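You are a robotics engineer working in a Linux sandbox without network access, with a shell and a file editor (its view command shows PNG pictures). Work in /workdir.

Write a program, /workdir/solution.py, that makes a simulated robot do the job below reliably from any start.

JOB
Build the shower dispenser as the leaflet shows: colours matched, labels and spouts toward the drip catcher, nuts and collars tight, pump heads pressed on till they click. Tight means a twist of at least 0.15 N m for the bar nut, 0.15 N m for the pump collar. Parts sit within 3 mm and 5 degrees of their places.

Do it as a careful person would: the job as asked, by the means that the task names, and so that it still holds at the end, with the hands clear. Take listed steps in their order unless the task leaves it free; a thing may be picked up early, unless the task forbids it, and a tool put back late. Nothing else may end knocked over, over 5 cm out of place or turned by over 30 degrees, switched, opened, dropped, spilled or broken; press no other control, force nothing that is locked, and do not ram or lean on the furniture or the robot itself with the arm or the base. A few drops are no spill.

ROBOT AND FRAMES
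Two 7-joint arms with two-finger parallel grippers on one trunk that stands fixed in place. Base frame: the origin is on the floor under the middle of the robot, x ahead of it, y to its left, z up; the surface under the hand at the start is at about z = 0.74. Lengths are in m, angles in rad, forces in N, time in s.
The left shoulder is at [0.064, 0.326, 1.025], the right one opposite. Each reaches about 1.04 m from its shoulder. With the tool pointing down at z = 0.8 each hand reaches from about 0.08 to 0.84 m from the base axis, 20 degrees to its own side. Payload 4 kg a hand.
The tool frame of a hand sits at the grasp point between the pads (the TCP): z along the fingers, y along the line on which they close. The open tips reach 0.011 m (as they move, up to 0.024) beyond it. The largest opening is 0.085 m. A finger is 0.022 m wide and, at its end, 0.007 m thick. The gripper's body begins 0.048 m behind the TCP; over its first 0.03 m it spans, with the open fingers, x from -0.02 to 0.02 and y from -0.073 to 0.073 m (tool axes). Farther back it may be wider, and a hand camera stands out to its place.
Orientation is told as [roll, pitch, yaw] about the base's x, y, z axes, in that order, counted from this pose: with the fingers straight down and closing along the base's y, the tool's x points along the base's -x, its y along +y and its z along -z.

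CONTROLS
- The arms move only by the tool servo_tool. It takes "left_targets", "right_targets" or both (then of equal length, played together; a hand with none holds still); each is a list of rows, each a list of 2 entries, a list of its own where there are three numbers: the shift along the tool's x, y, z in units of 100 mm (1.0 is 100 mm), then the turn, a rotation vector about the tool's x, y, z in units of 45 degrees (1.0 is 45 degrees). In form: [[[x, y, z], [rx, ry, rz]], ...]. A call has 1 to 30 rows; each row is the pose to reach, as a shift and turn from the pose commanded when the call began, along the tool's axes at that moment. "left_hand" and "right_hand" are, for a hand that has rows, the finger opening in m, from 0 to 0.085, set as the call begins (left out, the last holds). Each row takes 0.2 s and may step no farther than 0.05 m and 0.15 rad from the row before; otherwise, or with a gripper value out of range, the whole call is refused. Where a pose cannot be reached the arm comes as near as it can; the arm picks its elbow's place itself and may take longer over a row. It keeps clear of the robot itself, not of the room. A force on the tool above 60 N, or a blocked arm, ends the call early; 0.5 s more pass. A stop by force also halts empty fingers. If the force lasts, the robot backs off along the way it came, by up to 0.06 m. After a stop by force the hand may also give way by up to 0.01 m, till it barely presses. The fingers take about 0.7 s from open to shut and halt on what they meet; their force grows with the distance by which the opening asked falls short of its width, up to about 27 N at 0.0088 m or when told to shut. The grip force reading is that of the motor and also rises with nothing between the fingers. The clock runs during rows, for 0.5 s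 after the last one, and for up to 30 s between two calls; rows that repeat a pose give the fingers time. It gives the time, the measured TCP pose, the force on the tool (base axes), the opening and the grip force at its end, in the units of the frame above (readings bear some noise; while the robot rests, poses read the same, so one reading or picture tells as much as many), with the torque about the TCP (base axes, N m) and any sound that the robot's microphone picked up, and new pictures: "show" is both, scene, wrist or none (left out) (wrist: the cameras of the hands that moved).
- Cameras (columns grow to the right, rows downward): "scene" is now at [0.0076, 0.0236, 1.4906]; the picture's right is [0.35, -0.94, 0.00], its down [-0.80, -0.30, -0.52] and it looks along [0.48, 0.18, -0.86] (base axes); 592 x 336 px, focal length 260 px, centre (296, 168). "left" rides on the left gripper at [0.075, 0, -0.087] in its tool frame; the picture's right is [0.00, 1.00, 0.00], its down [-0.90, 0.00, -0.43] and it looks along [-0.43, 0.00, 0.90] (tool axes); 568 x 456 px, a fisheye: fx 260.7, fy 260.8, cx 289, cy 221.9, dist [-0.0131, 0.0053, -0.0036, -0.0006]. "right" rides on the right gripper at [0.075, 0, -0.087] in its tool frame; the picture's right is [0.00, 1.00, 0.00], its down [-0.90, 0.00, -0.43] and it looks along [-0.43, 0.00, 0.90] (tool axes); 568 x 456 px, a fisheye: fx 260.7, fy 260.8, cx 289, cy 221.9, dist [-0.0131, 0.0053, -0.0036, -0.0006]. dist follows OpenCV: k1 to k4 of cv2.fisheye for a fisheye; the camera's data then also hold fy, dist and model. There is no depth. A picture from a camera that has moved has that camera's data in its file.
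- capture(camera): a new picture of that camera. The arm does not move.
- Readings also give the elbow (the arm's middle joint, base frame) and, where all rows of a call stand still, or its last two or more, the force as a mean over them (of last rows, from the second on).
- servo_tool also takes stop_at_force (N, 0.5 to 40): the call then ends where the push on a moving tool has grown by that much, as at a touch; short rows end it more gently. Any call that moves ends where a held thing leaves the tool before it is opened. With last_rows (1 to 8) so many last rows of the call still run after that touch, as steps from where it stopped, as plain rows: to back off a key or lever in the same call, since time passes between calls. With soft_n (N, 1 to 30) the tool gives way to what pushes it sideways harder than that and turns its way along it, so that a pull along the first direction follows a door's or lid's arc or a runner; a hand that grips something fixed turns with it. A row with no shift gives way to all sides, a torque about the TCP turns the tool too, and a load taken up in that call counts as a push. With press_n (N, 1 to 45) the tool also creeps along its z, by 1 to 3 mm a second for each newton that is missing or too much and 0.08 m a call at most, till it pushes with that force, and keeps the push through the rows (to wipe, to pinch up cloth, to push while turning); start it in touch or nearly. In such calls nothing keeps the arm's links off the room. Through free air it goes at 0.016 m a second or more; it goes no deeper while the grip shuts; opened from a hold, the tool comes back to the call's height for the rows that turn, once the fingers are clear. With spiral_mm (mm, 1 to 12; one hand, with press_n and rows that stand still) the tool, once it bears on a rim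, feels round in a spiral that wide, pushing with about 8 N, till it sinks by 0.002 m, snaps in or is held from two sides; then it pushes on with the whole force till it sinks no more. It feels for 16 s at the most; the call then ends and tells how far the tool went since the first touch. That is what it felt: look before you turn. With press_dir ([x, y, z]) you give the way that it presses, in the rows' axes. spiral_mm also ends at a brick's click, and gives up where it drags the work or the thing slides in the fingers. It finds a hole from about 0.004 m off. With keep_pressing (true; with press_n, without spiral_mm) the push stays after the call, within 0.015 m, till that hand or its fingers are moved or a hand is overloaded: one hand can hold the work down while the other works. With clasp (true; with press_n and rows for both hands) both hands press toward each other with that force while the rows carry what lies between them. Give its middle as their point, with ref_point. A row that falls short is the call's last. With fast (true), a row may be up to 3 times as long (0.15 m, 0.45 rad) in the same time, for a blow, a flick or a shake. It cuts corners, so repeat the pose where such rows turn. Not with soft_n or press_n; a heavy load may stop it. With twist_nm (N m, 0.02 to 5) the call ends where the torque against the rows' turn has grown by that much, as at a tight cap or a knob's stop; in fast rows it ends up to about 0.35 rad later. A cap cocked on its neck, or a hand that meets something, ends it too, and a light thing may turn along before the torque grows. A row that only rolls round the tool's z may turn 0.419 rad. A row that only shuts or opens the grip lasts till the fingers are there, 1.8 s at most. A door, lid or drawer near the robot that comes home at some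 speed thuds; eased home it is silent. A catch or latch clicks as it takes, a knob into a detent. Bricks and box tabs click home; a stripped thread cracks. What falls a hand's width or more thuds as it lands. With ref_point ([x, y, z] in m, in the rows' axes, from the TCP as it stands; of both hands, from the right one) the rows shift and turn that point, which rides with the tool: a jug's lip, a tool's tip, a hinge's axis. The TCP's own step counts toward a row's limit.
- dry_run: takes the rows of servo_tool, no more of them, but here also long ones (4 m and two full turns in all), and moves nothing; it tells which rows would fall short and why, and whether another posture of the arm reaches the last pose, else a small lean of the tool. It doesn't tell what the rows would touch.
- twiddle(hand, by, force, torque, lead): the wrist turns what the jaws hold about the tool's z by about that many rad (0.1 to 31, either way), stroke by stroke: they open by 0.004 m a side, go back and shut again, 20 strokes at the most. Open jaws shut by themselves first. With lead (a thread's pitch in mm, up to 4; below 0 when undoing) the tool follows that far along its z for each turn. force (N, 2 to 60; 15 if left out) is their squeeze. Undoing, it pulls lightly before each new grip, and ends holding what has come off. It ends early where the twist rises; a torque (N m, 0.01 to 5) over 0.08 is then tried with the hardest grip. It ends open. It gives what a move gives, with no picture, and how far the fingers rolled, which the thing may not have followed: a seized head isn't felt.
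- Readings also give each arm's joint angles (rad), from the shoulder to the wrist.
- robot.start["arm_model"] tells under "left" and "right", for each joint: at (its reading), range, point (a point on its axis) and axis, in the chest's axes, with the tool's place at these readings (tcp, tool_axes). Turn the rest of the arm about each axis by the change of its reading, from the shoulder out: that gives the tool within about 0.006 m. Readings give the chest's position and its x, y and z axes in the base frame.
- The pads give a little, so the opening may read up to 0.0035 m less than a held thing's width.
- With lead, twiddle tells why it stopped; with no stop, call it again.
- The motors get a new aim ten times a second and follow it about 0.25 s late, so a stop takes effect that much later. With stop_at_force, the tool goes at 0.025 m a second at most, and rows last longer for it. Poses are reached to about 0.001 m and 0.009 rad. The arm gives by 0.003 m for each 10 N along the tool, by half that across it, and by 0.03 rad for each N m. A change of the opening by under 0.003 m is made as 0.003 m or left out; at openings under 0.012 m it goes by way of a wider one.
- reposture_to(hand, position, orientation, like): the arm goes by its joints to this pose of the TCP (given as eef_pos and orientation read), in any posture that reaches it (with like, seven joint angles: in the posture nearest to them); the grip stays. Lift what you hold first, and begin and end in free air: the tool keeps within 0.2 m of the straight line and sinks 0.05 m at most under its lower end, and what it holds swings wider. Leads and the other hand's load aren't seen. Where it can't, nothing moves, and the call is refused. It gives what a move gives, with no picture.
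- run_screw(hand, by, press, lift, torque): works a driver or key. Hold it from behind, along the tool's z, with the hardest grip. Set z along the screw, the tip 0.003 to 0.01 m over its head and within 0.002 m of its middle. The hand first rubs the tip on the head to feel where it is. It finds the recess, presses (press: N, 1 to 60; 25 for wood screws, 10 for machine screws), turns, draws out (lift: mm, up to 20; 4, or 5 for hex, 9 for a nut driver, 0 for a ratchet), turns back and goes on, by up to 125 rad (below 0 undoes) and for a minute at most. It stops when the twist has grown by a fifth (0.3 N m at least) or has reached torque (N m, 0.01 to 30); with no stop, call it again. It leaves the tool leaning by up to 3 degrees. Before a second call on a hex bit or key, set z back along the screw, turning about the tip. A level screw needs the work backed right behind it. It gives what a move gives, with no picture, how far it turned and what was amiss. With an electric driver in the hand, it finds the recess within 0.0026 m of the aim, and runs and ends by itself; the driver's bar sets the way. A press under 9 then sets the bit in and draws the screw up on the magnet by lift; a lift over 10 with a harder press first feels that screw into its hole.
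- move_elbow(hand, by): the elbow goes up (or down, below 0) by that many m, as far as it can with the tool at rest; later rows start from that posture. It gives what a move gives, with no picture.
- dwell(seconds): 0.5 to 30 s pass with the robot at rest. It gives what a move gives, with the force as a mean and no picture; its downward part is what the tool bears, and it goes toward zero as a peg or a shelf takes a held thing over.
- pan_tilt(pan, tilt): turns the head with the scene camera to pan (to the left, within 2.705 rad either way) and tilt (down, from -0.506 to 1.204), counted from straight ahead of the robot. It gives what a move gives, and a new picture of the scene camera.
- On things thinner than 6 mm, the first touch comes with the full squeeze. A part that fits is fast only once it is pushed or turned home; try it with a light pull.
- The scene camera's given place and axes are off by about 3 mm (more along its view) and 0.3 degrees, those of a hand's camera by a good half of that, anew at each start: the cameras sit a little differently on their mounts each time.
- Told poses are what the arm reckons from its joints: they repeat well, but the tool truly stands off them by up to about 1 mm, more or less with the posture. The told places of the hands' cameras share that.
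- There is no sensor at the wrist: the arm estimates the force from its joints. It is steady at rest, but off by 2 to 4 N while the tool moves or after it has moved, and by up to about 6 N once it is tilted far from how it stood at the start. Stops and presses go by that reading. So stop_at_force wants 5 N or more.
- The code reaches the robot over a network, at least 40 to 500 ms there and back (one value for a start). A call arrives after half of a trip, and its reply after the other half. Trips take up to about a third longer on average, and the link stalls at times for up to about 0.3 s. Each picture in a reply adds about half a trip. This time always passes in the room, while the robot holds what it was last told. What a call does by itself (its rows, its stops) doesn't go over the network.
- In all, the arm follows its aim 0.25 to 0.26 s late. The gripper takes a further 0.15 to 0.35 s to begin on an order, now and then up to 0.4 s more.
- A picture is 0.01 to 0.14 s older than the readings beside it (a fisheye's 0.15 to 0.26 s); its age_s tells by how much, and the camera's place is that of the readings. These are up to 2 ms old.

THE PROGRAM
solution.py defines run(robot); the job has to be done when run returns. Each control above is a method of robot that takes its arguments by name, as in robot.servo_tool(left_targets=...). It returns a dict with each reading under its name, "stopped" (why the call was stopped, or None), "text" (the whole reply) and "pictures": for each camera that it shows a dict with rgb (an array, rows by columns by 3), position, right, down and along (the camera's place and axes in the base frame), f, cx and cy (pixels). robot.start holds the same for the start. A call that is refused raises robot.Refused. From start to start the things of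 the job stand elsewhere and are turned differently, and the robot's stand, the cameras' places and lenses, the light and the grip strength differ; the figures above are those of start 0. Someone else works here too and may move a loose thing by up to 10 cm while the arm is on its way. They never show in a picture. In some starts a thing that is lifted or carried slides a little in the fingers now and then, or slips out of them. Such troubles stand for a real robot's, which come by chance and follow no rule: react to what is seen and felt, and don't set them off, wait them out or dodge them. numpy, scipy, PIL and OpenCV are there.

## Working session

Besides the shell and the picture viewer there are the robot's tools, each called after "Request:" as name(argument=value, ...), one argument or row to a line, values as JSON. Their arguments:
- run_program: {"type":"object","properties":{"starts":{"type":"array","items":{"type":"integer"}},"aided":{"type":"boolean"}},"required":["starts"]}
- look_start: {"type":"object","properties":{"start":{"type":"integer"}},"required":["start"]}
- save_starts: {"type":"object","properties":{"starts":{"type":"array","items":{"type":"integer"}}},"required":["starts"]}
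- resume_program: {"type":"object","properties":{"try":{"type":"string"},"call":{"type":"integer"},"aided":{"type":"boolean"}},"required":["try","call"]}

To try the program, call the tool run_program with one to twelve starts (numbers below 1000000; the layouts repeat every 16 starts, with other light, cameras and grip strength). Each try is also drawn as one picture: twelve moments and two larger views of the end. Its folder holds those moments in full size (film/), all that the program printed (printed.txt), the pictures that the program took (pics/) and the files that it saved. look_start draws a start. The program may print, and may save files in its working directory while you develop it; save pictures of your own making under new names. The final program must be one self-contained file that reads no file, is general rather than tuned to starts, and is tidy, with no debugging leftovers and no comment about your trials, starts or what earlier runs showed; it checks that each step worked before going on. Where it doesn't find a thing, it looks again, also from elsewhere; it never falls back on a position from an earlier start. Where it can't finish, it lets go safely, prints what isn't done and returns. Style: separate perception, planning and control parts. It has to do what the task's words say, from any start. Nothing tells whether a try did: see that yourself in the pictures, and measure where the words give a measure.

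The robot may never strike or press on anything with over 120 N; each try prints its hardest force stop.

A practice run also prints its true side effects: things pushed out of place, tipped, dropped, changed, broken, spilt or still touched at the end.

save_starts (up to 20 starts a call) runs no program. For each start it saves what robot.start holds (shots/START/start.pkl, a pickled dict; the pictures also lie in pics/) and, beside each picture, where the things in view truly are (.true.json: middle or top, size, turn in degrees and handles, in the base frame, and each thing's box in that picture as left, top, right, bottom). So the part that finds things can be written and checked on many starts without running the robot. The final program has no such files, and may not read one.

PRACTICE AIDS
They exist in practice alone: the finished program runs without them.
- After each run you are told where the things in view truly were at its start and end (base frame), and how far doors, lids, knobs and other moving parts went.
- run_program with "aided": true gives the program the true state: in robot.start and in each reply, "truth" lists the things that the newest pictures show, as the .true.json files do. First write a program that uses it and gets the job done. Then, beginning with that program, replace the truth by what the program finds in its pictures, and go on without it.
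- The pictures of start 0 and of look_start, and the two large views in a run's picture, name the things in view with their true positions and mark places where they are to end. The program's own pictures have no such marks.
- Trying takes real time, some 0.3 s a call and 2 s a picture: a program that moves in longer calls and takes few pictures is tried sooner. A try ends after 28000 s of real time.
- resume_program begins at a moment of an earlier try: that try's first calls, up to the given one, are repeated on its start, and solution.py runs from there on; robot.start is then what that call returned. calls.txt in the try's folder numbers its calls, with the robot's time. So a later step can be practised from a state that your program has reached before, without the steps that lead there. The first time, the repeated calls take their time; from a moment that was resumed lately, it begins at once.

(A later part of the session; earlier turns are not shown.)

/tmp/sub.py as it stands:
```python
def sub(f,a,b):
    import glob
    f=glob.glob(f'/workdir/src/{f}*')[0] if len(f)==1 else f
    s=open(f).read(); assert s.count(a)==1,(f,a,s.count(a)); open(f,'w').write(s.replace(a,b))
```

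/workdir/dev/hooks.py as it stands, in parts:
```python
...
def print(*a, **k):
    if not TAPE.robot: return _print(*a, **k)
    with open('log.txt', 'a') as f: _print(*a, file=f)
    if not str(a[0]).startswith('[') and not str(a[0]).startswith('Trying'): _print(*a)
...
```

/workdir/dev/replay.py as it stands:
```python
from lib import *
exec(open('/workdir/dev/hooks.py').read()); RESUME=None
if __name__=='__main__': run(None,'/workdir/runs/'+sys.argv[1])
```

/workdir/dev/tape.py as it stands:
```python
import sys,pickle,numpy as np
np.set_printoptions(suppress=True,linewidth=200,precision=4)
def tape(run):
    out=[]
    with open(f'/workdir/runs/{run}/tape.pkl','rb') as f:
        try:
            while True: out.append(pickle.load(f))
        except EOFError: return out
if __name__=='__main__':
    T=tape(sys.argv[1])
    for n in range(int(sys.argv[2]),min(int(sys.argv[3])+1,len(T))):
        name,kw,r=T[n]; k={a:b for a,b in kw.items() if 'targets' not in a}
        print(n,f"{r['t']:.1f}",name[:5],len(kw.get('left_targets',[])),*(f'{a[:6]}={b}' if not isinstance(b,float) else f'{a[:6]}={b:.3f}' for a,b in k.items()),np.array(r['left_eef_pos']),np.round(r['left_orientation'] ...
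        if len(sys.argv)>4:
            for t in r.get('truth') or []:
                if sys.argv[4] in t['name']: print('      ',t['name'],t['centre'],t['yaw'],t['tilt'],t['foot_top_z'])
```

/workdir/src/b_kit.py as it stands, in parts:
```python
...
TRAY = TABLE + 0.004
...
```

```bash
cd /workdir; cat src/f_job*
```

```text
class Carrier:
    """Moves the left hand, and what it holds, among the known things."""

    TOUCH = 6.0     # the lightest touch that the arm feels reliably

    def __init__(self, arm, scene):
        self.arm, self.scene, self.load = arm, scene, None

    def bulk(self):
        return bulk(self.arm.width, self.load)

    def move(self, goal=None, **options):
        stopped = self.arm.move(goal, **options)
        self.check_load()
        if stopped:
            raise Setback(stopped)

    def lower(self, goal, **options):
        """Feels its way to a goal; returns how far above it the hand was held up."""
        left = self.arm.lower(goal, self.TOUCH, **options)
        self.check_load()
        return left

    def check_load(self):
        if self.load and (self.arm.width < 0.004 or LOST_HOLD in (self.arm.reply["stopped"] or "")):
            load, self.load = self.load, None
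            load.thing.pose, load.thing.fallen = upright(at_height(self.arm.hand.position, TRAY)), True
            raise Setback(f"the {load.thing.kind.name} slipped out of the fingers")

    def travel(self, goal, **options):
        """Goes up, over and down to a goal."""
        if goal is None:
            raise Setback("the place is out of reach")
        here = self.arm.commanded
        points = np.vstack([self.bulk(), bulk(options.get("opening", self.arm.width))])
        cruise = self.scene.planner().relief.cruise_height(points, here, goal)
        if here.position[2] < cruise - 0.003:
            self.move(here.at_height(cruise))
        if goal.position[2] >= cruise - 0.003:
            return self.move(goal, **options)
        self.move(goal.at_height(cruise), opening=options.pop("opening", None))
        if self.lower(goal) > 0.002:
            raise Setback("something is in the hand's way")
        if options:
            self.move(**options)

    def rise(self):
        self.move(self.arm.commanded.at_height(max(self.arm.hand.position[2], 1.05)))

    def untangle(self):
        """Puts the arm right if it has swung over into another posture."""
        if self.arm.tangled():
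            self.rise()
            self.arm.unwind()

    def take(self, grasp):
        """Comes down round a thing from just over it, and grips it."""
        load, hand = grasp.load, hand_of(grasp.pose, self.arm.commanded.yaw)
        thing = load.thing
        self.move(hand.at_height(self.arm.commanded.position[2]))
        if self.lower(hand) > (0.004 if thing.fallen else 0.002):
            raise Setback(f"the fingers were held up beside the {thing.kind.name}")
        self.move(opening=0.0, hold=4)
        if abs(self.arm.width - load.span) > (0.3 * load.span if thing.fallen else 0.003):
            self.move(opening=grasp.opening, hold=4)
            raise Setback(f"the fingers missed the {thing.kind.name}")
        in_tool = between_pads(load.in_tool, inverse(self.arm.hand.pose) @ thing.pose)
        home = None if thing.fallen or thing.kind is HEADS else thing.pose      # not back on a peg
        self.load, thing.pose = load._replace(in_tool=in_tool, home=home), None

    def insert(self, goal):
        """Lowers the load onto a seat, feeling round where it is held up."""
        kind, floor = self.load.thing.kind, goal.position[2] - 0.002
        if self.lower(goal.at_height(floor), step=0.0025) - 0.002 > kind.caught:
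            self.arm.feel_round(8, 2.5)
            self.check_load()
            if self.lower(self.arm.commanded.at_height(floor), step=0.0025) - 0.002 > kind.caught:
                raise Setback(f"the {kind.name} doesn't go onto its seat")

    def let_go(self, pose):
        """Opens the fingers; the load is expected to settle at the pose."""
        load, self.load = self.load, None
        load.thing.pose = pose
        self.move(opening=min(max(load.span, self.arm.width) + LEAVING, WIDEST), hold=4)

    def put_down(self, pose):
        hand = self.scene.reach.hand(pose @ inverse(self.load.in_tool))
        self.travel(hand.raised(0.025))
        self.lower(hand.raised(-0.008))
        self.let_go(pose)

    def set_aside(self):
        """Puts the load down in the open, as near upright as its grip allows."""
        thing = self.load.thing
        cost, pose = self.scene.planner().landing(self.load, self.scene.places())
        if np.isinf(cost):
            raise Setback(f"there is no room to set the {thing.kind.name} down")
        thing.fallen = True
        self.put_down(pose)

    def put_back(self):
        """Puts the load down, so that it can be taken afresh."""
        if self.load.home is None:
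            self.set_aside()
        else:
            self.put_down(self.load.home)


# =============================================================================
# Looking: which pictures to take, and what they mean for the scene
# =============================================================================

class Scout:
    """Takes pictures and keeps the scene up to date."""

    def __init__(self, carrier):
        self.carrier, self.arm, self.scene = carrier, carrier.arm, carrier.scene
        self.reach, self.stand = self.scene.reach, self.scene.stand
        self.mount = np.zeros(6)

    def look(self, hand, near=False, **options):
        """The view from a pose; a near one is reached in a straight line."""
        (self.carrier.move if near else self.carrier.travel)(hand, hold=2, show="wrist", **options)
        pose, load = self.arm.hand.pose, self.carrier.load
        held = load and (load.thing.shape, pose @ load.in_tool)
        return View(self.arm.reply["pictures"]["left"], self.mount, pose, self.arm.width, held)

    def take_stock(self, views, low, high, things):
        """Confirms the things where they were, or else finds them in the area."""
        for thing in things:
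            found = thing.pose is not None and sighted(views, thing, thing.pose, 0.005)
            thing.pose = settled(views, thing, found.pose) if found and found.score > FOUND else None
        plan = Plan(views, low, high)
        for thing in things:
            if thing.pose is None:
                found = discover(plan, thing, self.scene.known())
                thing.pose = settled(views, thing, found.pose) if found else None

    def survey(self, things):
        """Looks over the whole table for those of the things that aren't found, and
        again from elsewhere if need be. Returns the last views."""
        views = []
        for shift in ((0, 0), (0, 0.10), (0.05, -0.06)):
            missing = [thing for thing in things if thing.pose is None]
            if missing:
                views = [self.look(hand) for hand in survey_hands(shift) if self.reach.allows(hand)]
                self.take_stock(views, *TABLE_AREA, missing)
        for thing in things:
            if thing.pose is None:
                raise Impasse(f"the {thing.kind.name} isn't to be seen")
        return views

    def views_over(self, places, floor):
        """Views with the camera over these places, the TCP no lower than the floor."""
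        planner, points = self.scene.planner(), self.carrier.bulk()
        hands = [planner.overlook(place, points, floor) for place in places]
        return [self.look(hand) for hand in hands if hand]

    def find_again(self, thing):
        """Looks for a thing round its last place, upright or fallen, then everywhere."""
        last = thing.pose
        if last is not None and not thing.fallen:
            centre, span = thing.position, 0.13 + thing.shape.radius
            views = self.views_over(places_round(self.reach, centre, 0.07), 0.99)
            self.take_stock(views, centre - span, centre + span, [thing])
        if last is not None and thing.kind.rescue and (thing.fallen or thing.pose is None):
            thing.pose, centre = last, carry(last, thing.shape.middle)
            for low, high in ((centre - 0.19, centre + 0.19), LOOSE_AREA):
                if self.find_fallen(thing, low, high):
                    return
            thing.pose, thing.fallen = None, False
        self.survey([thing])

    def find_fallen(self, thing, low, high):
        """Searches an area for a part that may lie any way up, and then looks closely
        at what seems to be it. Returns whether it was found."""
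        def search(places, floor, low, high, floors):
            views = self.views_over(places, floor)
            for view in views:
                view.ignore(self.scene.planner(but=thing).things)
            return views, discover_fallen(views, thing, low, high, floors)

        size, stand_top = thing.kind.rescue.solid.radius, TABLE + 0.117
        floors = [TRAY + 0.003] + [stand_top] * (size < 0.04)
        _, found = search(places_over(low, high), 0.99, low[:2] - size / 2, high[:2] + size / 2, floors)
        if not found:
            return False
        thing.pose = found.pose
        middle, foot = thing.middle, carry(found.pose, thing.shape.hull)[:, 2].min()
        places = [middle, *places_round(self.reach, middle, 0.045 + 0.3 * size)]
        views, found = search(places, middle[2] + 0.04 + size, middle - 0.03 - size, middle + 0.03 + size, [foot])
        if not found:
            return False
        level = standing(views, thing, found)
        thing.pose, thing.fallen = (found.pose, True) if level is None else (level, False)
        return True

    def find_trays(self, views):
        """Finds the trays under the bar and the rack. The leaflet stands behind them."""
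        bar = next(thing for thing in self.scene.loose if thing.kind is BARS)
        for tray, content in zip(self.scene.trays, (bar, self.scene.rack)):
            found = discover(Plan(views, content.position - 0.3, content.position + 0.3), tray, [])
            tray.pose = found and settled(views, tray, found.pose)
        self.reach.back = 0.03 + max(carry(thing.pose, thing.shape.hull)[:, 0].max()
                                     for thing in self.scene.planner().things)

    def calibrate(self):
        """Measures the camera's mount on the stand's dots. Returns their colours."""
        high, low = calibration_hands(self.reach, self.stand.pose)
        views = [self.look(hand) for hand in high]
        found = None
        if views and sighted(views[-1:], self.stand, self.stand.pose, 0.008):
            self.carrier.travel(low[0])
            views += [self.look(hand, near=True) for hand in low]
            found = calibrate(views, self.stand.pose)
        if not found:
            self.find_again(self.stand)
            raise Setback("the stand's dots aren't clear")
        self.mount, self.stand.pose = found
        colours = [colour_at(views, self.stand.pose @ frame((x, 0, 0)), 0.010, 0.012) for x in POCKETS]
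        if set(colours) != set(COLOURS):
            raise Setback("the colours of the stand's dots aren't clear")
        return colours

    def find_everything(self):
        """Finds the stand, calibrates on it, and then finds the parts. Returns the
        colours of the stand's dots."""
        views = self.survey([self.stand])
        colours = persist(self.calibrate)
        for view in views:
            view.remount(self.mount)
        parts = [self.scene.rack, *self.scene.loose]
        self.take_stock(views, *TABLE_AREA, parts)
        self.survey(parts)
        self.find_trays(views)
        self.scene.unpack_rack()
        return colours

    def spot(self, thing):
        """Brings a loose thing's pose up to date, wherever it now is. Returns a fresh
        view of it from above, unless it lies fallen."""
        for _ in range(3):
            if thing.pose is not None and not thing.fallen:
                aside = 0.04 * heading(self.reach.middle_yaw(thing.position) + TURN / 4)
                point = thing.position + aside * (thing.kind is CORES)
                opening = thing.kind.span + TAKING
                view = self.look(self.scene.planner().overlook(point, bulk(opening)), opening=opening)
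                found = sighted([view], thing, thing.pose, 0.006)
                if found:
                    thing.pose = frame(at_height(found.pose[:3, 3], thing.position[2]), found.pose[:3, :3])
                    return view
            self.find_again(thing)
            if thing.fallen:
                return None
        raise Setback(f"the {thing.kind.name} can't be made out")

    def find_label(self, flask):
        """Turns the flask's frame so that the label is its front."""
        faces = [flask.pose @ upright((0, 0, 0), k * TURN / 4) for k in range(4)]
        for pose in sorted(faces, key=lambda pose: -pose[:3, 1] @ (flask.position - self.arm.shoulder)):
            hand = self.scene.planner().overlook(carry(pose, (0, -0.11, 0)), self.carrier.bulk(),
                                                 yaw=yaw_of(pose) + TURN / 4)
            if hand and has_label(self.look(hand), pose):
                flask.pose = pose
                return
        raise Setback("no label shows on the flask")

    def close_in(self, grasp, first_view):
        """Brings the open fingers just over a thing and refines its pose from there."""
        thing = grasp.load.thing
        hand = peek(self.reach.hand(grasp.pose), thing)
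        views = [first_view, self.look(hand, opening=grasp.opening)]
        found = sighted(views[1:], thing, thing.pose, 0.003) and sighted(views, thing, thing.pose, 0.003)
        if found:
            thing.pose = settled(views, thing, found.pose)
        elif not grasp.blind and thing.kind is not CORES:   # a shaded core melts into its rack
            raise Setback(f"the {thing.kind.name} isn't where it was")

    def look_at_seat(self, step, hover):
        """Two views of a seat, the second from the pose that hover() gives; the
        stand's pose is brought up to date. Returns the views."""
        for _ in range(3):
            aside = 0.06 * hover().pose[:3, 1] * (step.kind is BARS)
            point = self.scene.start(step)[:3, 3] + aside
            views = [self.look(self.scene.planner().vantage(hover(), point, self.carrier.bulk()))]
            if self.follow_stand(views):
                views.append(self.look(hover()))
                if self.follow_stand(views[1:]) and self.follow_stand(views):
                    return views
            self.find_again(self.stand)
        raise Setback("the stand can't be made out")

    def follow_stand(self, views):
        """Refines the stand's pose; it counts as pushed only where that fits clearly better."""
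        firm, pushed = (fit(views, self.stand.shape, self.stand.pose, sliding(STAND, reach))
                        for reach in (0.0005, 0.006))
        found = pushed if pushed.score > firm.score + 0.05 else firm
        if found.score > FOUND:
            self.stand.pose = found.pose
        return found.score > FOUND

    def true_start(self, step, views):
        """Where the step's part is to be set, centred on what guides it there."""
        start, edges = self.scene.start(step), self.stand.shape.edges
        if step.kind.guide is None:
            return start
        near = np.hypot(edges[:, 0] - step.seat[0], edges[:, 1] - step.seat[1]) < 0.0175
        guide = self.stand.shape.showing(edges[near & (edges[:, 2] > step.kind.guide)])
        found = fit(views, guide, self.stand.pose, sliding(guide, 0.002)[:2])
        return found.pose @ inverse(self.stand.pose) @ start if found.score > SEEN else start

    def check_grip(self, view):
        """Measures how the load lies in the fingers. A catcher shows too little of that."""
        load = self.carrier.load
        if load.thing.kind is not CATCHERS:
            found = grip_seen(view, load.thing.kind, view.hand_pose @ load.in_tool)
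            if found.score > SEEN:
                self.carrier.load = load._replace(in_tool=inverse(view.hand_pose) @ found.pose)

    def inspect(self, thing):
        """Measures a part that the hand has just left on the stand. Returns whether
        it was seen there."""
        here, planner, points = self.arm.commanded, self.scene.planner(), self.carrier.bulk()
        above = here.at_height(planner.relief.cruise_height(points, here, here) + 0.01)
        views = [self.look(above, near=True)]
        aside = -0.06 * self.stand.pose[:3, 1] * thing.kind.long
        for turn in (0, TURN / 4, -TURN / 4):
            hand = planner.overlook(thing.position + aside, points, yaw=here.yaw + turn)
            views += [self.look(hand)] if hand else []
            self.follow_stand(views[-2:])
            found = seated(views[-2:], thing.kind, thing.pose)
            thing.fallen = not found
            if found:
                thing.pose = found.pose
                return True
        return False


# =============================================================================
# The job
# =============================================================================

def persist(action, *arguments, tries=5):
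    for left in reversed(range(tries)):
        try:
            return action(*arguments)
        except Setback as setback:
            if not left or isinstance(setback, Impasse):
                raise
            print(f"Trying again: {setback}.")


class Builder:
    """Carries out the leaflet's steps."""

    TIGHTENING = 0.22   # N m

    def __init__(self, robot):
        self.robot, self.arm = robot, Arm(robot, "left")
        self.scene = Scene(Reach(self.arm.shoulder))
        self.carrier = Carrier(self.arm, self.scene)
        self.scout = Scout(self.carrier)
        self.steps = leaflet(COLOURS)
        self.begin_step()

    def begin_step(self):
        self.part = None    # the part that has been taken for the step
        self.on_seat = False
        self.shunned = []   # the grasps that have failed
        self.fumbles = 0    # how often it hasn't gone onto its seat with this grip
        self.clicks = self.arm.clicks

    def build(self):
        right = Arm(self.robot, "right")
        right.move(right.hand.at_height(max(right.hand.position[2], 1.15)))
        right.move(right.hand.at((0.25, -0.58, 1.15)))
        self.carrier.untangle()
        self.steps = leaflet(self.scout.find_everything())
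        while self.steps:
            persist(self.install, self.steps[0], tries=14)
            self.scene.fitted(self.part, self.steps.pop(0))
            self.begin_step()

    def install(self, step):
        """Takes a step on from wherever it stands."""
        load = self.carrier.load
        if load and (self.fumbles >= 2 or load.thing is not self.part):
            self.carrier.put_back()
        if not (self.on_seat or self.carrier.load):
            part = self.part or self.choose(step)
            self.pick(part, self.scene.start(step))
            self.begin_step()
            self.part = part
        if not self.on_seat:
            self.place(step)
        if step.kind.lead:
            self.screw(step)
        elif step.kind.drive:
            self.press(step)

    def choose(self, step):
        """Of the parts that would do for a step, the one that is easiest to take."""
        def cost(thing):
            return np.inf if thing.pose is None else self.grasp(thing, self.scene.start(step)).cost

        options = [thing for thing in self.scene.loose
                   if thing.kind is step.kind and thing.colour == step.colour]
        return min(options, key=cost) if len(options) > 1 else options[0]

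    def grasp(self, thing, seat=None):
        return self.scene.planner(but=thing).grasp(thing, seat, self.scene.places(but=thing), self.shunned)

    def pick(self, thing, seat=None):
        """Takes a thing up for a seat, or for setting it aside."""
        self.carrier.untangle()
        view = self.scout.spot(thing)
        if thing.kind is FLASKS and seat is not None and not thing.fallen:
            self.scout.find_label(thing)
        grasp = self.grasp(thing, seat)
        if not grasp.load:
            if seat is not None:
                self.make_room(thing)
            raise Setback(f"there was no room to grasp the {thing.kind.name}")
        self.shunned.append(grasp.pose)
        if thing.fallen:
            self.carrier.travel(self.scene.reach.hand(grasp.pose).raised(0.03), opening=grasp.opening)
        else:
            self.scout.close_in(grasp, view)
        self.carrier.take(grasp)

    def make_room(self, thing):
        """Sets aside the nearest neighbour of a thing that can be taken."""
        gaps = {other: self.scene.gap(thing.middle, other)
                for other in self.scene.known(but=thing) if other in self.scene.loose}
        for other in sorted(gaps, key=gaps.get):
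            if gaps[other] < 0.09 and self.grasp(other).load:
                self.pick(other)
                return self.carrier.set_aside()

    def place(self, step):
        """Sets the load on its seat, lets go, and checks how it sits."""
        kind, carrier, scene = step.kind, self.carrier, self.scene
        self.fumbles += 1
        cost, pose = scene.planner().seating(carrier.load, scene.start(step))
        if np.isinf(cost):
            carrier.set_aside()
            raise Setback(f"the {kind.name} was set down for a better grip")
        way_round = inverse(scene.start(step)) @ pose

        def hand_for(start):
            return scene.reach.hand(start @ way_round @ inverse(carrier.load.in_tool))

        def hover():
            return hand_for(scene.start(step)).raised(kind.entry - kind.drive + 0.025)

        views = self.scout.look_at_seat(step, hover)
        self.scout.check_grip(views[-1])
        start = self.scout.true_start(step, views)
        goal = hand_for(start)
        carrier.move(goal.raised(kind.entry - kind.drive + 0.005))
        carrier.insert(goal)
        carrier.let_go(start)
        if not (self.scout.inspect(self.part) and scene.sits(self.part, step, kind.drive)):
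            raise Setback(f"the {kind.name} doesn't sit right")
        self.on_seat = True

    def screw(self, step):
        """Runs a nut or collar down its thread till it is tight."""
        kind, part = step.kind, self.part
        centre = at_height(part.position, self.scene.start(step)[2, 3])
        hand = Hand(centre + grip(kind, 0, 0)[:3, 3], self.scene.reach.middle_yaw(centre))
        self.carrier.travel(hand, opening=kind.span + TAKING)
        thread = TURN * kind.drive / kind.lead
        rolled, tight = self.arm.screw(thread + 5 * TURN, kind.lead, self.TIGHTENING)
        part.pose = frame(centre - UP * kind.drive)
        seen = self.scout.inspect(part)
        if not tight or (rolled < 0.8 * thread and not (seen and self.scene.sits(part, step))):
            self.carrier.travel(hand.raised(part.position[2] - centre[2]))
            self.arm.screw(-rolled - TURN, -kind.lead, self.TIGHTENING)
            self.on_seat, part.pose = False, frame(centre)
            self.carrier.move(opening=kind.span + LEAVING, hold=4)
            raise Setback(f"the {kind.name} doesn't run down tight")

    def press(self, step):
        """Presses a head on with the shut fingertips till it clicks."""
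        part, seat = self.part, self.scene.seat(step)
        top = at_height(part.position, seat[2, 3] + part.shape.top)
        home = Hand(top + UP * tip_reach(0), self.scene.reach.middle_yaw(top))
        if self.arm.clicks == self.clicks:
            self.carrier.travel(home.raised(step.kind.drive + 0.006), opening=0.0)
            self.arm.press_till_click(home, (0.0005, 0.003, 0.0055))
        part.pose = frame(at_height(top, seat[2, 3]), part.pose[:3, :3])
        seen = self.scout.inspect(part)
        if self.arm.clicks == self.clicks and not (seen and self.scene.sits(part, step)):
            self.on_seat = False
            raise Setback("the pump head doesn't click")

    def withdraw(self):
        """Puts down what the hand still holds and takes it clear."""
        for action in ([self.carrier.put_back] if self.carrier.load else []) + [self.carrier.rise]:
            try:
                action()
            except (Setback, self.robot.Refused) as trouble:
                print(f"While withdrawing: {trouble}.")


def run(robot):
    builder = Builder(robot)
    try:
        builder.build()
    except (Setback, robot.Refused) as trouble:
        print(f"Stopped: {trouble}. Not done: {', '.join(map(str, builder.steps))}.")
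    builder.withdraw()
```

```bash
cd /workdir; cat dev/hooks.py dev/lib.py dev/sum.py dev/py dev/sub.py; ls runs | tail -30
```

```text
# ---------------- development harness (not part of the final program) ----------------
import os, pickle, time, traceback, glob as _glob
np.set_printoptions(suppress=True, linewidth=220, precision=4)
class Tape:
    def __init__(self, robot, old=None, upto=None):
        self.robot, self.log, self.n = robot, [], 0
        self.Refused = robot.Refused if robot else RuntimeError
        self.old, self.upto, self.truth = [], upto, {}
        if old:
            with open(old + '/tape.pkl', 'rb') as f:
                try:
                    while True: self.old.append(pickle.load(f))
                except EOFError: pass
        self.out = open('tape.pkl', 'wb') if robot else None
        self.start = self.back(0) if old else robot.start
        self.keep('start', {}, self.start)
    def back(self, n):
        r = dict(self.old[n][2]); r['pictures'] = {k: dict(p, rgb=cv2.imdecode(p['png'], 1)) for k, p in (r.get('pictures') or {}).items() if 'png' in p}
        return r
    def keep(self, name, kw, r):
        self.reply = r
        slim = dict(r, pictures={k: {'png': p['png'] if 'png' in p else cv2.imencode('.png', p['rgb'])[1], **{a: b for a, b in p.items() if a != 'rgb'}} for k, p in (r.get('pictures') or {}).items()})
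        if self.out: pickle.dump((name, kw, slim), self.out); self.out.flush()
        if r.get('truth') is not None: self.truth = r['truth']
    def __getattr__(self, name):
        def call(**kw):
            self.n += 1
            if self.old and self.n <= (self.upto or 10**9):
                if self.n >= len(self.old): raise SystemExit('tape ends')
                if self.old[self.n][0] != name or sorted(self.old[self.n][1]) != sorted(kw) or (name == 'servo_tool' and 'left_targets' in kw and np.abs(np.subtract(kw['left_targets'][-1], self.old[self.n][1]['left_targets'][-1])).max() > .1):
                    print('  !! tape differs at', self.n, name, sorted(kw), self.old[self.n][0], sorted(self.old[self.n][1]))
                    if not self.robot: raise SystemExit
                r = self.back(self.n)
            else:
                r = getattr(self.robot, name)(**kw)
            self.keep(name, kw, r)
            if r.get('heard') or (r['stopped'] and 'changed by as much' not in r['stopped']): say('   ~', name, r.get('heard'), r['stopped'])
            if 'spiral_mm' in kw: say('   ~spiral', r.get('the left tool went since the first touch'))
            return r
        return call
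_print = print
def print(*a, **k):
    if not TAPE.robot: return _print(*a, **k)
    with open('log.txt', 'a') as f: _print(*a, file=f)
    if not str(a[0]).startswith('[') and not str(a[0]).startswith('Trying'): _print(*a)
def say(*a): print(f"[{TAPE.n} {TAPE.reply['t']:.0f}s]", *a)
def note(tag, **k):
    if TAPE.robot:
        with open('notes.pkl', 'ab') as f: pickle.dump((tag, TAPE.n, k), f)
def mm(v): return np.round(np.asarray(v) * 1000, 1)
def dpose(a, b):
    d = inverse(a) @ b; return f"{mm(d[:3,3])} {np.round(np.degrees(turn_of(d[:3,:3])),1)}"
def spy(owner, name, after):
    inner = getattr(owner, name) if not isinstance(owner, dict) else owner[name]
    def outer(*a, **k):
        r = inner(*a, **k); after(r, *a, **k); return r
    owner.__setitem__(name, outer) if isinstance(owner, dict) else setattr(owner, name, outer)
def before(owner, name, first):
    inner = getattr(owner, name)
    def outer(*a, **k):
        first(*a, **k); return inner(*a, **k)
    setattr(owner, name, outer)
LAST = {}
spy(globals(), 'fit', lambda r, views, shape, pose, leeway, in_hand=False: LAST.update(fit=r, start=pose, views=views, shape=shape))
spy(globals(), 'grip_seen', lambda r, view, kind, pose: say(f'   in hand {r.score:.2f} seen {r.seen:.2f} foot', mm(view.hand_pose[:3,:3].T @ (r.pose[:3,3] - pose[:3,3])), np.round(np.degrees(view.hand_pose[:3,:3].T @ turn_of(r.pose[:3,:3] @ pose[:3,:3].T)), 1)))
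spy(globals(), 'settled', lambda r, views, thing, pose: len(views) == 2 and say(f"   at {r[:3,3]} yaw {np.degrees(yaw_of(r)):.0f} tilt {np.degrees(tilt_of(r)):.0f} free z {pose[2,3]:.4f} score {LAST['fit'].score:.2f}"))
spy(globals(), 'discover', lambda r, plan, t, o: (r is None or TAPE.n > 30) and say('   found', t.kind.name, t.colour or '', r and f'{r.pose[:3,3]} {np.degrees(yaw_of(r.pose)):.0f} {np.degrees(tilt_of(r.pose)):.0f} {r.score:.2f}'))
spy(globals(), 'sighted', lambda r, views, t, pose, reach: r is None and (reach != 0.003 or pose is t.pose) and say('   not sighted', t.kind.name, f"{LAST['fit'].score:.2f} {LAST['fit'].seen:.2f}"))
spy(globals(), 'seated', lambda r, views, kind, pose: say('   measured', r and f"{dpose(pose, r.pose)} score {r.score:.2f} seen {r.seen:.2f}"))
spy(Scout, 'calibrate', lambda r, b: say('mount', mm(b.mount), 'stand', b.stand.position, np.degrees(yaw_of(b.stand.pose)).round(1)))
before(Builder, 'install', lambda b, step: say('STEP', step, step.seat[0], f'cpu {time.process_time():.0f}'))
before(Carrier, 'take', lambda s, g: (g.blind or g.cost > 3 or g.opening < g.load.span + .01) and say(f'   grasp cost {g.cost:.1f} blind {g.blind} span {g.load.span:.3f} slack {g.opening - g.load.span:.3f} tcp in thing', mm(inverse(g.load.in_tool)[:3,3])))
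spy(globals(), 'discover_fallen', lambda r, views, t, low, high, floors: say('   fallen?', len(views), t.kind.name, r and f'{carry(r.pose, t.shape.middle)} tilt {np.degrees(tilt_of(r.pose)):.0f} score {r.score:.2f} seen {r.seen:.2f}', truth_of(t)))
before(Scout, 'find_fallen', lambda s, t, low, high: note('search', kind=t.kind.name, colour=t.colour, pose=t.pose, low=low, high=high, mount=s.mount, known=[(k.kind.name, k.pose, None if k.shape is k.kind.shape else (list(map(tuple, k.shape.blocks)), k.shape.drawn)) for k in s.scene.planner(but=t).things]))
spy(Scout, 'find_fallen', lambda r, s, t, low, high: (note('searched', ok=r, pose=t.pose, fallen=t.fallen), say('   searched', r, 'fallen', t.fallen, f'cpu {time.process_time():.0f}')))
spy(Carrier, 'put_down', lambda r, c, pose: say(f'   put down at {pose[:3,3]} tilt {np.degrees(tilt_of(pose)):.0f} pitch {c.arm.hand.pitch:.2f} F {c.arm.force} cpu {time.process_time():.0f}'))
def truth_of(t):
    key = {'bar': 'locking', 'pump head': 'head', 'pump core': 'core'}.get(t.kind.name, t.kind.name)
    return [(k['centre'], k.get('tilt')) for k in TAPE.truth if key in k['name'] and (k.get('tilt') or t.pose is None or spacing(k['centre'], t.position) < 0.25)]
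spy(Builder, 'pick', lambda r, b, t, step=None: say(f'   picked w {b.arm.width:.4f} yaw-mid {b.arm.hand.yaw - b.scene.reach.middle_yaw(b.arm.hand.position):.2f} pitch {b.arm.hand.pitch:.2f} roll {b.arm.hand.roll:.2f} dev', mm(b.arm.hand.position - b.arm.commanded.position)))
spy(Scout, 'true_start', lambda r, b, step, views: say(f"   seat {r[:3,3]} guide {mm((inverse(b.scene.start(step)) @ r)[:2,3])} score {LAST['fit'].score:.2f} stand yaw {np.degrees(yaw_of(b.stand.pose)):.1f}"))
spy(Carrier, 'insert', lambda r, b, goal: say(f'   inserted dev', mm(b.arm.hand.position - goal.position), 'F', b.arm.force, f'pitch {b.arm.hand.pitch:.2f}'))
spy(Scene, 'sits', lambda r, s, part, step, *a: say('   sits', r, dpose(s.seat(step), part.pose)))
spy(Arm, 'screw', lambda r, a, *x: say('   screwed', r, a.hand.position))
spy(Arm, 'press_till_click', lambda r, a, g, d: say('   pressed', mm(a.hand.position - g.position), 'F', a.force))
before(Scout, 'check_grip', lambda b, view: note('grip', kind=b.carrier.load.thing.kind.name, in_tool=b.carrier.load.in_tool, mount=b.mount))
_run = run
def run(robot, old=None, upto=None):
    global TAPE
    cv2.setNumThreads(1)
    if robot and RESUME: old, upto = RESUME
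    TAPE = Tape(robot, old, upto)
    try: _run(TAPE)
    except Exception: print(traceback.format_exc())
    say('END', f'cpu {time.process_time():.0f}')
before_seated = seated
def seated(views, kind, pose):
    note('seated', kind=kind.name, pose=pose); return before_seated(views, kind, pose)
import sys,pickle,time,glob; sys.path.insert(0,'/workdir/dev')
for _f in sorted(glob.glob('/workdir/src/[a-f]_*.py')): exec(compile(open(_f).read(),_f,'exec'))
np.set_printoptions(suppress=True,linewidth=200,precision=4)
import mont as _m
def data(s,mount=np.zeros(6)):
    d=pickle.load(open(glob.glob(f'/workdir/runs/*_start{s}/data.pkl')[0],'rb')); V={}
    for l in d['log']: V.setdefault(l['tag'],[]).append(View(l['pic'],mount,frame(l['p'],l['axes']),l['w']))
    return V,d['truth']
def draw(view,shape,pose,half=None,scale=4,in_hand=False,text='',gamma=0.7):
    t=Trace(view,shape,pose,in_hand); c=t.pixels.mean(0) if len(t.pixels) else view.project(pose[:3,3])
    half=half or int(np.abs(t.pixels-c).max()+12); 
    M=np.array([[scale,0,-(c[0]-half)*scale],[0,scale,-(c[1]-half)*scale]],float)
    im=cv2.warpAffine((np.clip(view.rgb/255,0,1)**gamma*255).astype(np.uint8),M,(int(2*half*scale),)*2,flags=cv2.INTER_CUBIC)
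    for p,w in zip(t.pixels,t.weights/t.edges[:,SHARE]*.002): cv2.circle(im,tuple(((M[:,:2]@p+M[:,2])*16).astype(int)),16,(255,0,0) if w>.9 else (255,255,0) if w>.35 else (255,0,255),-1,cv2.LINE_AA,4)
    cv2.putText(im,text,(3,14),0,0.5,(255,255,255),3); cv2.putText(im,text,(3,14),0,0.5,(0,0,0),1); return im
def truth_pose(t):
    n=t['name']; y=np.radians(t['yaw']); c=np.array(t['centre'])
    if 'stand' in n: return upright(at_height(c+0.027*heading(y+np.pi/2),TABLE),y)
    if 'head' in n: return upright(at_height(c+0.0195*heading(y+np.pi/2),TRAY),y)
    return upright(at_height(c,t['foot_top_z'][0]),y)
def caldata(s):
    V,T=data(s); st=[truth_pose(t) for t in T if 'stand' in t['name']][0]
    m,p=calibrate(V['cal'],st)
    for vs in V.values():
        for v in vs: v.remount(m)
    return V,T,m,p,st
from tape import tape
def hand_at(r):
    a,b,c=r['left_orientation']; return Hand(np.array(r['left_eef_pos']),c,b,a)
def tview(T,n,mount=np.zeros(6),held=None):
    r=T[n][2]; p=r['pictures']['left']; h=hand_at(r).pose
    return View(dict(p,rgb=cv2.imdecode(p['png'],1)),mount,h,r['left_grip_width'],held and (held[0],h@held[1]))
def mm(v): return np.round(np.asarray(v)*1000,1)
def notes(run):
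    out=[]
    with open(f'/workdir/runs/{run}/notes.pkl','rb') as f:
        try:
            while True: out.append(pickle.load(f))
        except EOFError: return out
KINDS={k.name:k for k in (CATCHERS,FLASKS,BARS,NUTS,RINGS,CORES,COLLARS,HEADS)}
# short summary of runs: dev/py dev/sum.py PREFIX
import sys,glob,re
for d in sorted(glob.glob(f'/workdir/runs/{sys.argv[1]}*')):
    print('==',d.split('/')[-1]); step=''; shown=None
    for l in open(d+'/log.txt'):
        l=l.rstrip()
        if 'STEP' in l: step=l; continue
        odd=not l.startswith('[') or re.search(r'not sighted|found|measured None|sits False|left the tool|thud|END|~spiral|grasp cost|fell short|force on the tool (above|was)|blocked',l)
        m=re.search(r'in hand ([\d.]+) seen [\d.]+ foot \[(.*?)\]',l)
        if m and (float(m[1])<.5 or max(abs(float(x)) for x in m[2].split())>2.2): odd=True
        m=re.search(r'measured .* score ([\d.]+)',l)
        if m and float(m[1])<.53: odd=True
        if 'screwed' in l and not re.search(r'\((3[6-9]|1[89]|20)\.\d*, True',l): odd=True
        if odd:
            if shown!=step: print(' ',step); shown=step
            print('   ',re.sub(' +',' ',l)[:170])
#!/bin/bash
PYTHONPATH=$PYTHONPATH:/workdir/dev exec python3 "$@"
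def sub(f,a,b):
    import glob
    f=glob.glob(f'/workdir/src/{f}*')[0] if len(f)==1 else f
    s=open(f).read(); assert s.count(a)==1,(f,a,s.count(a)); open(f,'w').write(s.replace(a,b))
022_start32
022_start33
022_start34
022_start35
022_start37
022_start38
022_start39
022_start40
023_start48
023_start49
023_start50
023_start51
024_start52
024_start53
024_start54
024_start55
024_start56
024_start57
024_start58
024_start59
024_start60
024_start61
024_start62
024_start66
025_start48
025_start52
026_start48
026_start53
026_start56
026_start63
```

```bash
cd /workdir; cat > /tmp/e1.py <<'E'
from sub import sub
sub('f', """        floors = [TRAY + 0.003] + [stand_top] * (size < 0.04)
""", """        floors = [TRAY + 0.003, stand_top] if size < 0.04 else [TRAY + 0.003]
""")
sub('/workdir/dev/hooks.py', "except Exception: print(traceback.format_exc())", "except Exception as e: print('CRASH', repr(e)[:150], [(f.name, f.lineno) for f in traceback.extract_tb(e.__traceback__) if f.name != 'outer'][-4:])")
E
dev/py /tmp/e1.py; cat /tmp/t33.py; cat dev/extra_drops.py; cat /tmp/t7.py; cat runs/026_start48/log.txt | head -30
```

```text
from lib import *
import mont
exec(open('/tmp/fallen.py').read())
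ims=[]
NAME={'pump head':'head','pump core':'core','collar':'collar','nut':'nut','ring':'ring','drip catcher':'catcher','bar':'locking','flask':'flask'}
for run in sys.argv[1].split(','):
  T=tape(run); N=notes(run); mount=N[0][2]['mount']
  for tag,n,k in N:
    if tag!='drop' or (len(sys.argv)>2 and NAME[k['kind']] not in sys.argv[2]): continue
    kind=KINDS[k['kind']]; views=[tview(T,c,mount) for c in k['calls']]; t0=time.time(); c=k['centre']
    F=find_fallen(views,kind.fallen,c-0.12-kind.fallen.radius,c+0.12+kind.fallen.radius)
    print(run[-2:],n,kind.name,f'{TS-t0:.1f}+{time.time()-TS:.1f}s', [(t['centre'],t['tilt']) for t in T[n][2]['truth'] if NAME[k['kind']] in t['name'] and spacing(t['centre'],c)<.2])
    shown=[]
    for f,s,i in F:
        m=carry(f.pose,kind.fallen.middle)
        if any(np.linalg.norm(m-a)<.01 and abs(tilt_of(f.pose)-b)<.3 for a,b in shown): continue
        shown.append((m,tilt_of(f.pose)))
        print(f'     #{i} {s:.2f} -> {f.score:.2f} seen {f.seen:.2f}',m.round(3),f'tilt {np.degrees(tilt_of(f.pose)):.0f}')
        if len(shown)==1:
            v=min(views,key=lambda v:spacing(v.eye,m)+(not v.sees(m[None])[0])); im=draw(v,kind.fallen,f.pose,text=f'{run[-2:]}:{n} {f.score:.2f}',scale=3); ims.append(cv2.resize(im,(300,300),interpolation=cv2.INTER_AREA))
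        if len(shown)>2: break
mont.mont(ims,6)
def _build(self):
    right = Arm(self.robot, "right")
    right.move(right.hand.at_height(max(right.hand.position[2], 1.15)))
    right.move(right.hand.at((0.25, -0.58, 1.15)))
    self.carrier.untangle()
    steps = leaflet(self.scout.find_everything())
    rng = np.random.default_rng(int(self.scene.stand.position[0] * 1e5))
    note('inventory', mount=self.scout.mount, things=[(t.kind.name, t.colour, t.pose) for t in self.scene.known()])
    order = [s for k in (HEADS, CORES, COLLARS, NUTS) for s in steps if s.kind is k] + [steps[7], steps[0], steps[4]] + steps[1:4]
    self.scout.find_label = lambda flask: None
    for step in order:
        try:
            self.begin_step()
            thing = self.choose(step)
            persist(self.pick, thing, step, tries=2)
            here = self.arm.commanded
            goal = self.scene.reach.hand(self.scene.planner().seating(self.carrier.load, self.scene.start(step))[1] @ inverse(self.carrier.load.in_tool))
            z = self.scene.planner().relief.cruise_height(self.carrier.bulk(), here, goal)
            self.carrier.move(here.at_height(z))
            a, b = np.r_[here.position[:2], z, here[1:]], np.r_[goal.position[:2], z, goal[1:]]
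            p = a + rng.uniform(0.0, 0.4) * (b - a); self.carrier.move(Hand(p[:3], *p[3:]))
            self.carrier.load = None
            self.arm.move(goal.at_height(z), opening=min(thing.kind.span + 0.02, .085))
            d = b - p; centre = p[:3] + d[:3] * min(1, 0.09 / np.linalg.norm(d[:3])); centre[2] = TRAY
            self.scene.loose.remove(thing)
            back = self.scene.reach.middle_yaw(centre); calls = []
            for k in (1, 2, 3, 4):
                hand = self.scene.planner().overlook(centre + 0.07 * heading(back + k * TURN / 4), self.carrier.bulk(), floor=0.95)
                if hand: self.scout.look(hand); calls.append(TAPE.n)
            note('drop', kind=thing.kind.name, colour=thing.colour, centre=centre, calls=calls)
        except Setback as e:
            say('setback', e); self.carrier.load = None
            if thing in self.scene.loose: self.scene.loose.remove(thing)
Builder.build = _build
from lib import *
CAL=pickle.load(open('dev/cal.pkl','rb'))
for s in map(int,sys.argv[1:]):
    V,T=data(s,CAL[s-16][0]); P=Plan(V['survey'],(0.15,-0.45),(0.80,0.9))
    R=Reach(np.array([.06,.33,1.025])); S=Scene(R); sc=[]
    for t in [S.stand,S.rack,*S.loose]:
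        f=discover(P,t,S.known()); sc.append(f.score if f else 0)
        t.pose=settled(V['survey'],t,f.pose)
        if t.kind is FLASKS: t.pose=upright(t.position,wrap(yaw_of(t.pose),np.pi/2)-np.pi/2)
    sc_=Scout.__new__(Scout); sc_.scene=S; sc_.reach=R; sc_.find_trays(V['survey']); print('  ',[t.position.round(3) for t in S.trays],round(R.back,3))
    S.unpack_rack(); INV=[Thing(t.kind,t.colour,t.pose) for t in S.planner().things]; out=[]; t0=time.time()
    for step in leaflet(COLOURS):
        g,t=min(((S.planner(t).grasp(t,S.start(step),S.places(t)),t) for t in S.loose if t.kind is step.kind and t.colour==step.colour),key=lambda o:o[0].cost)
        if g.load is None: out.append(f'{step} NONE')
        else:
            h=R.hand(g.pose)
            out.append(f"{step.kind.name.split()[-1][:3]}{'' if abs(t.position[2]-step.kind.rests[0][2,3])<1e-4 else '!'} {g.cost:.1f}"+('B' if g.blind else '')+('A' if t.kind is HEADS and abs(g.load.in_tool[1,1])>.1 else '')+('S' if g.opening<t.kind.span+.01 else '')+(f' p{h.pitch:.2f}' if abs(h.pitch)>.1 else ''))
        S.fitted(t,step)
    pickle.dump([(t.kind.name,t.colour,t.pose) for t in INV],open(f'/tmp/inv{s}.pkl','wb'))
    print(s,f'{time.time()-t0:.0f}s min score {min(sc):.2f}','|'.join(out),flush=True)
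[24 80s] mount [ 0.5 -1.4  0.5 -2.6  1.1  0.3] stand [0.3948 0.2719 0.74  ] 69.5
[24 80s] STEP drip catcher 0 cpu 46
[29 128s]    at [0.4166 0.5684 0.744 ] yaw 90 tilt 0 free z 0.7438 score 0.93
[32 132s]    picked w 0.0340 yaw-mid 0.91 pitch 0.00 roll 0.00 dev [-0.2  0.7  0.3]
[34 135s] DROP drip catcher share 0.01 at [0.4165 0.6074 0.9225]
Trying again: the drip catcher slipped out of the fingers.
[36 139s] STEP drip catcher 0 cpu 48
Traceback (most recent call last):
  File "solution.py", line 2169, in run
    try: _run(TAPE)
         ~~~~^^^^^^
  File "solution.py", line 2071, in run
    builder.build()
    ~~~~~~~~~~~~~^^
  File "solution.py", line 2204, in _build
    persist(self.install, step, tries=9)
    ~~~~~~~^^^^^^^^^^^^^^^^^^^^^^^^^^^^^
  File "solution.py", line 1907, in persist
    return action(*arguments)
  File "solution.py", line 2137, in outer
    first(*a, **k); return inner(*a, **k)
                           ~~~~~^^^^^^^^^
  File "solution.py", line 1952, in install
    self.pick(part, self.scene.start(step))
    ~~~~~~~~~^^^^^^^^^^^^^^^^^^^^^^^^^^^^^^
  File "solution.py", line 2132, in outer
    r = inner(*a, **k); after(r, *a, **k); return r
  File "solution.py", line 1977, in pick
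    view = self.scout.spot(thing)
  File "solution.py", line 1813, in spot
```

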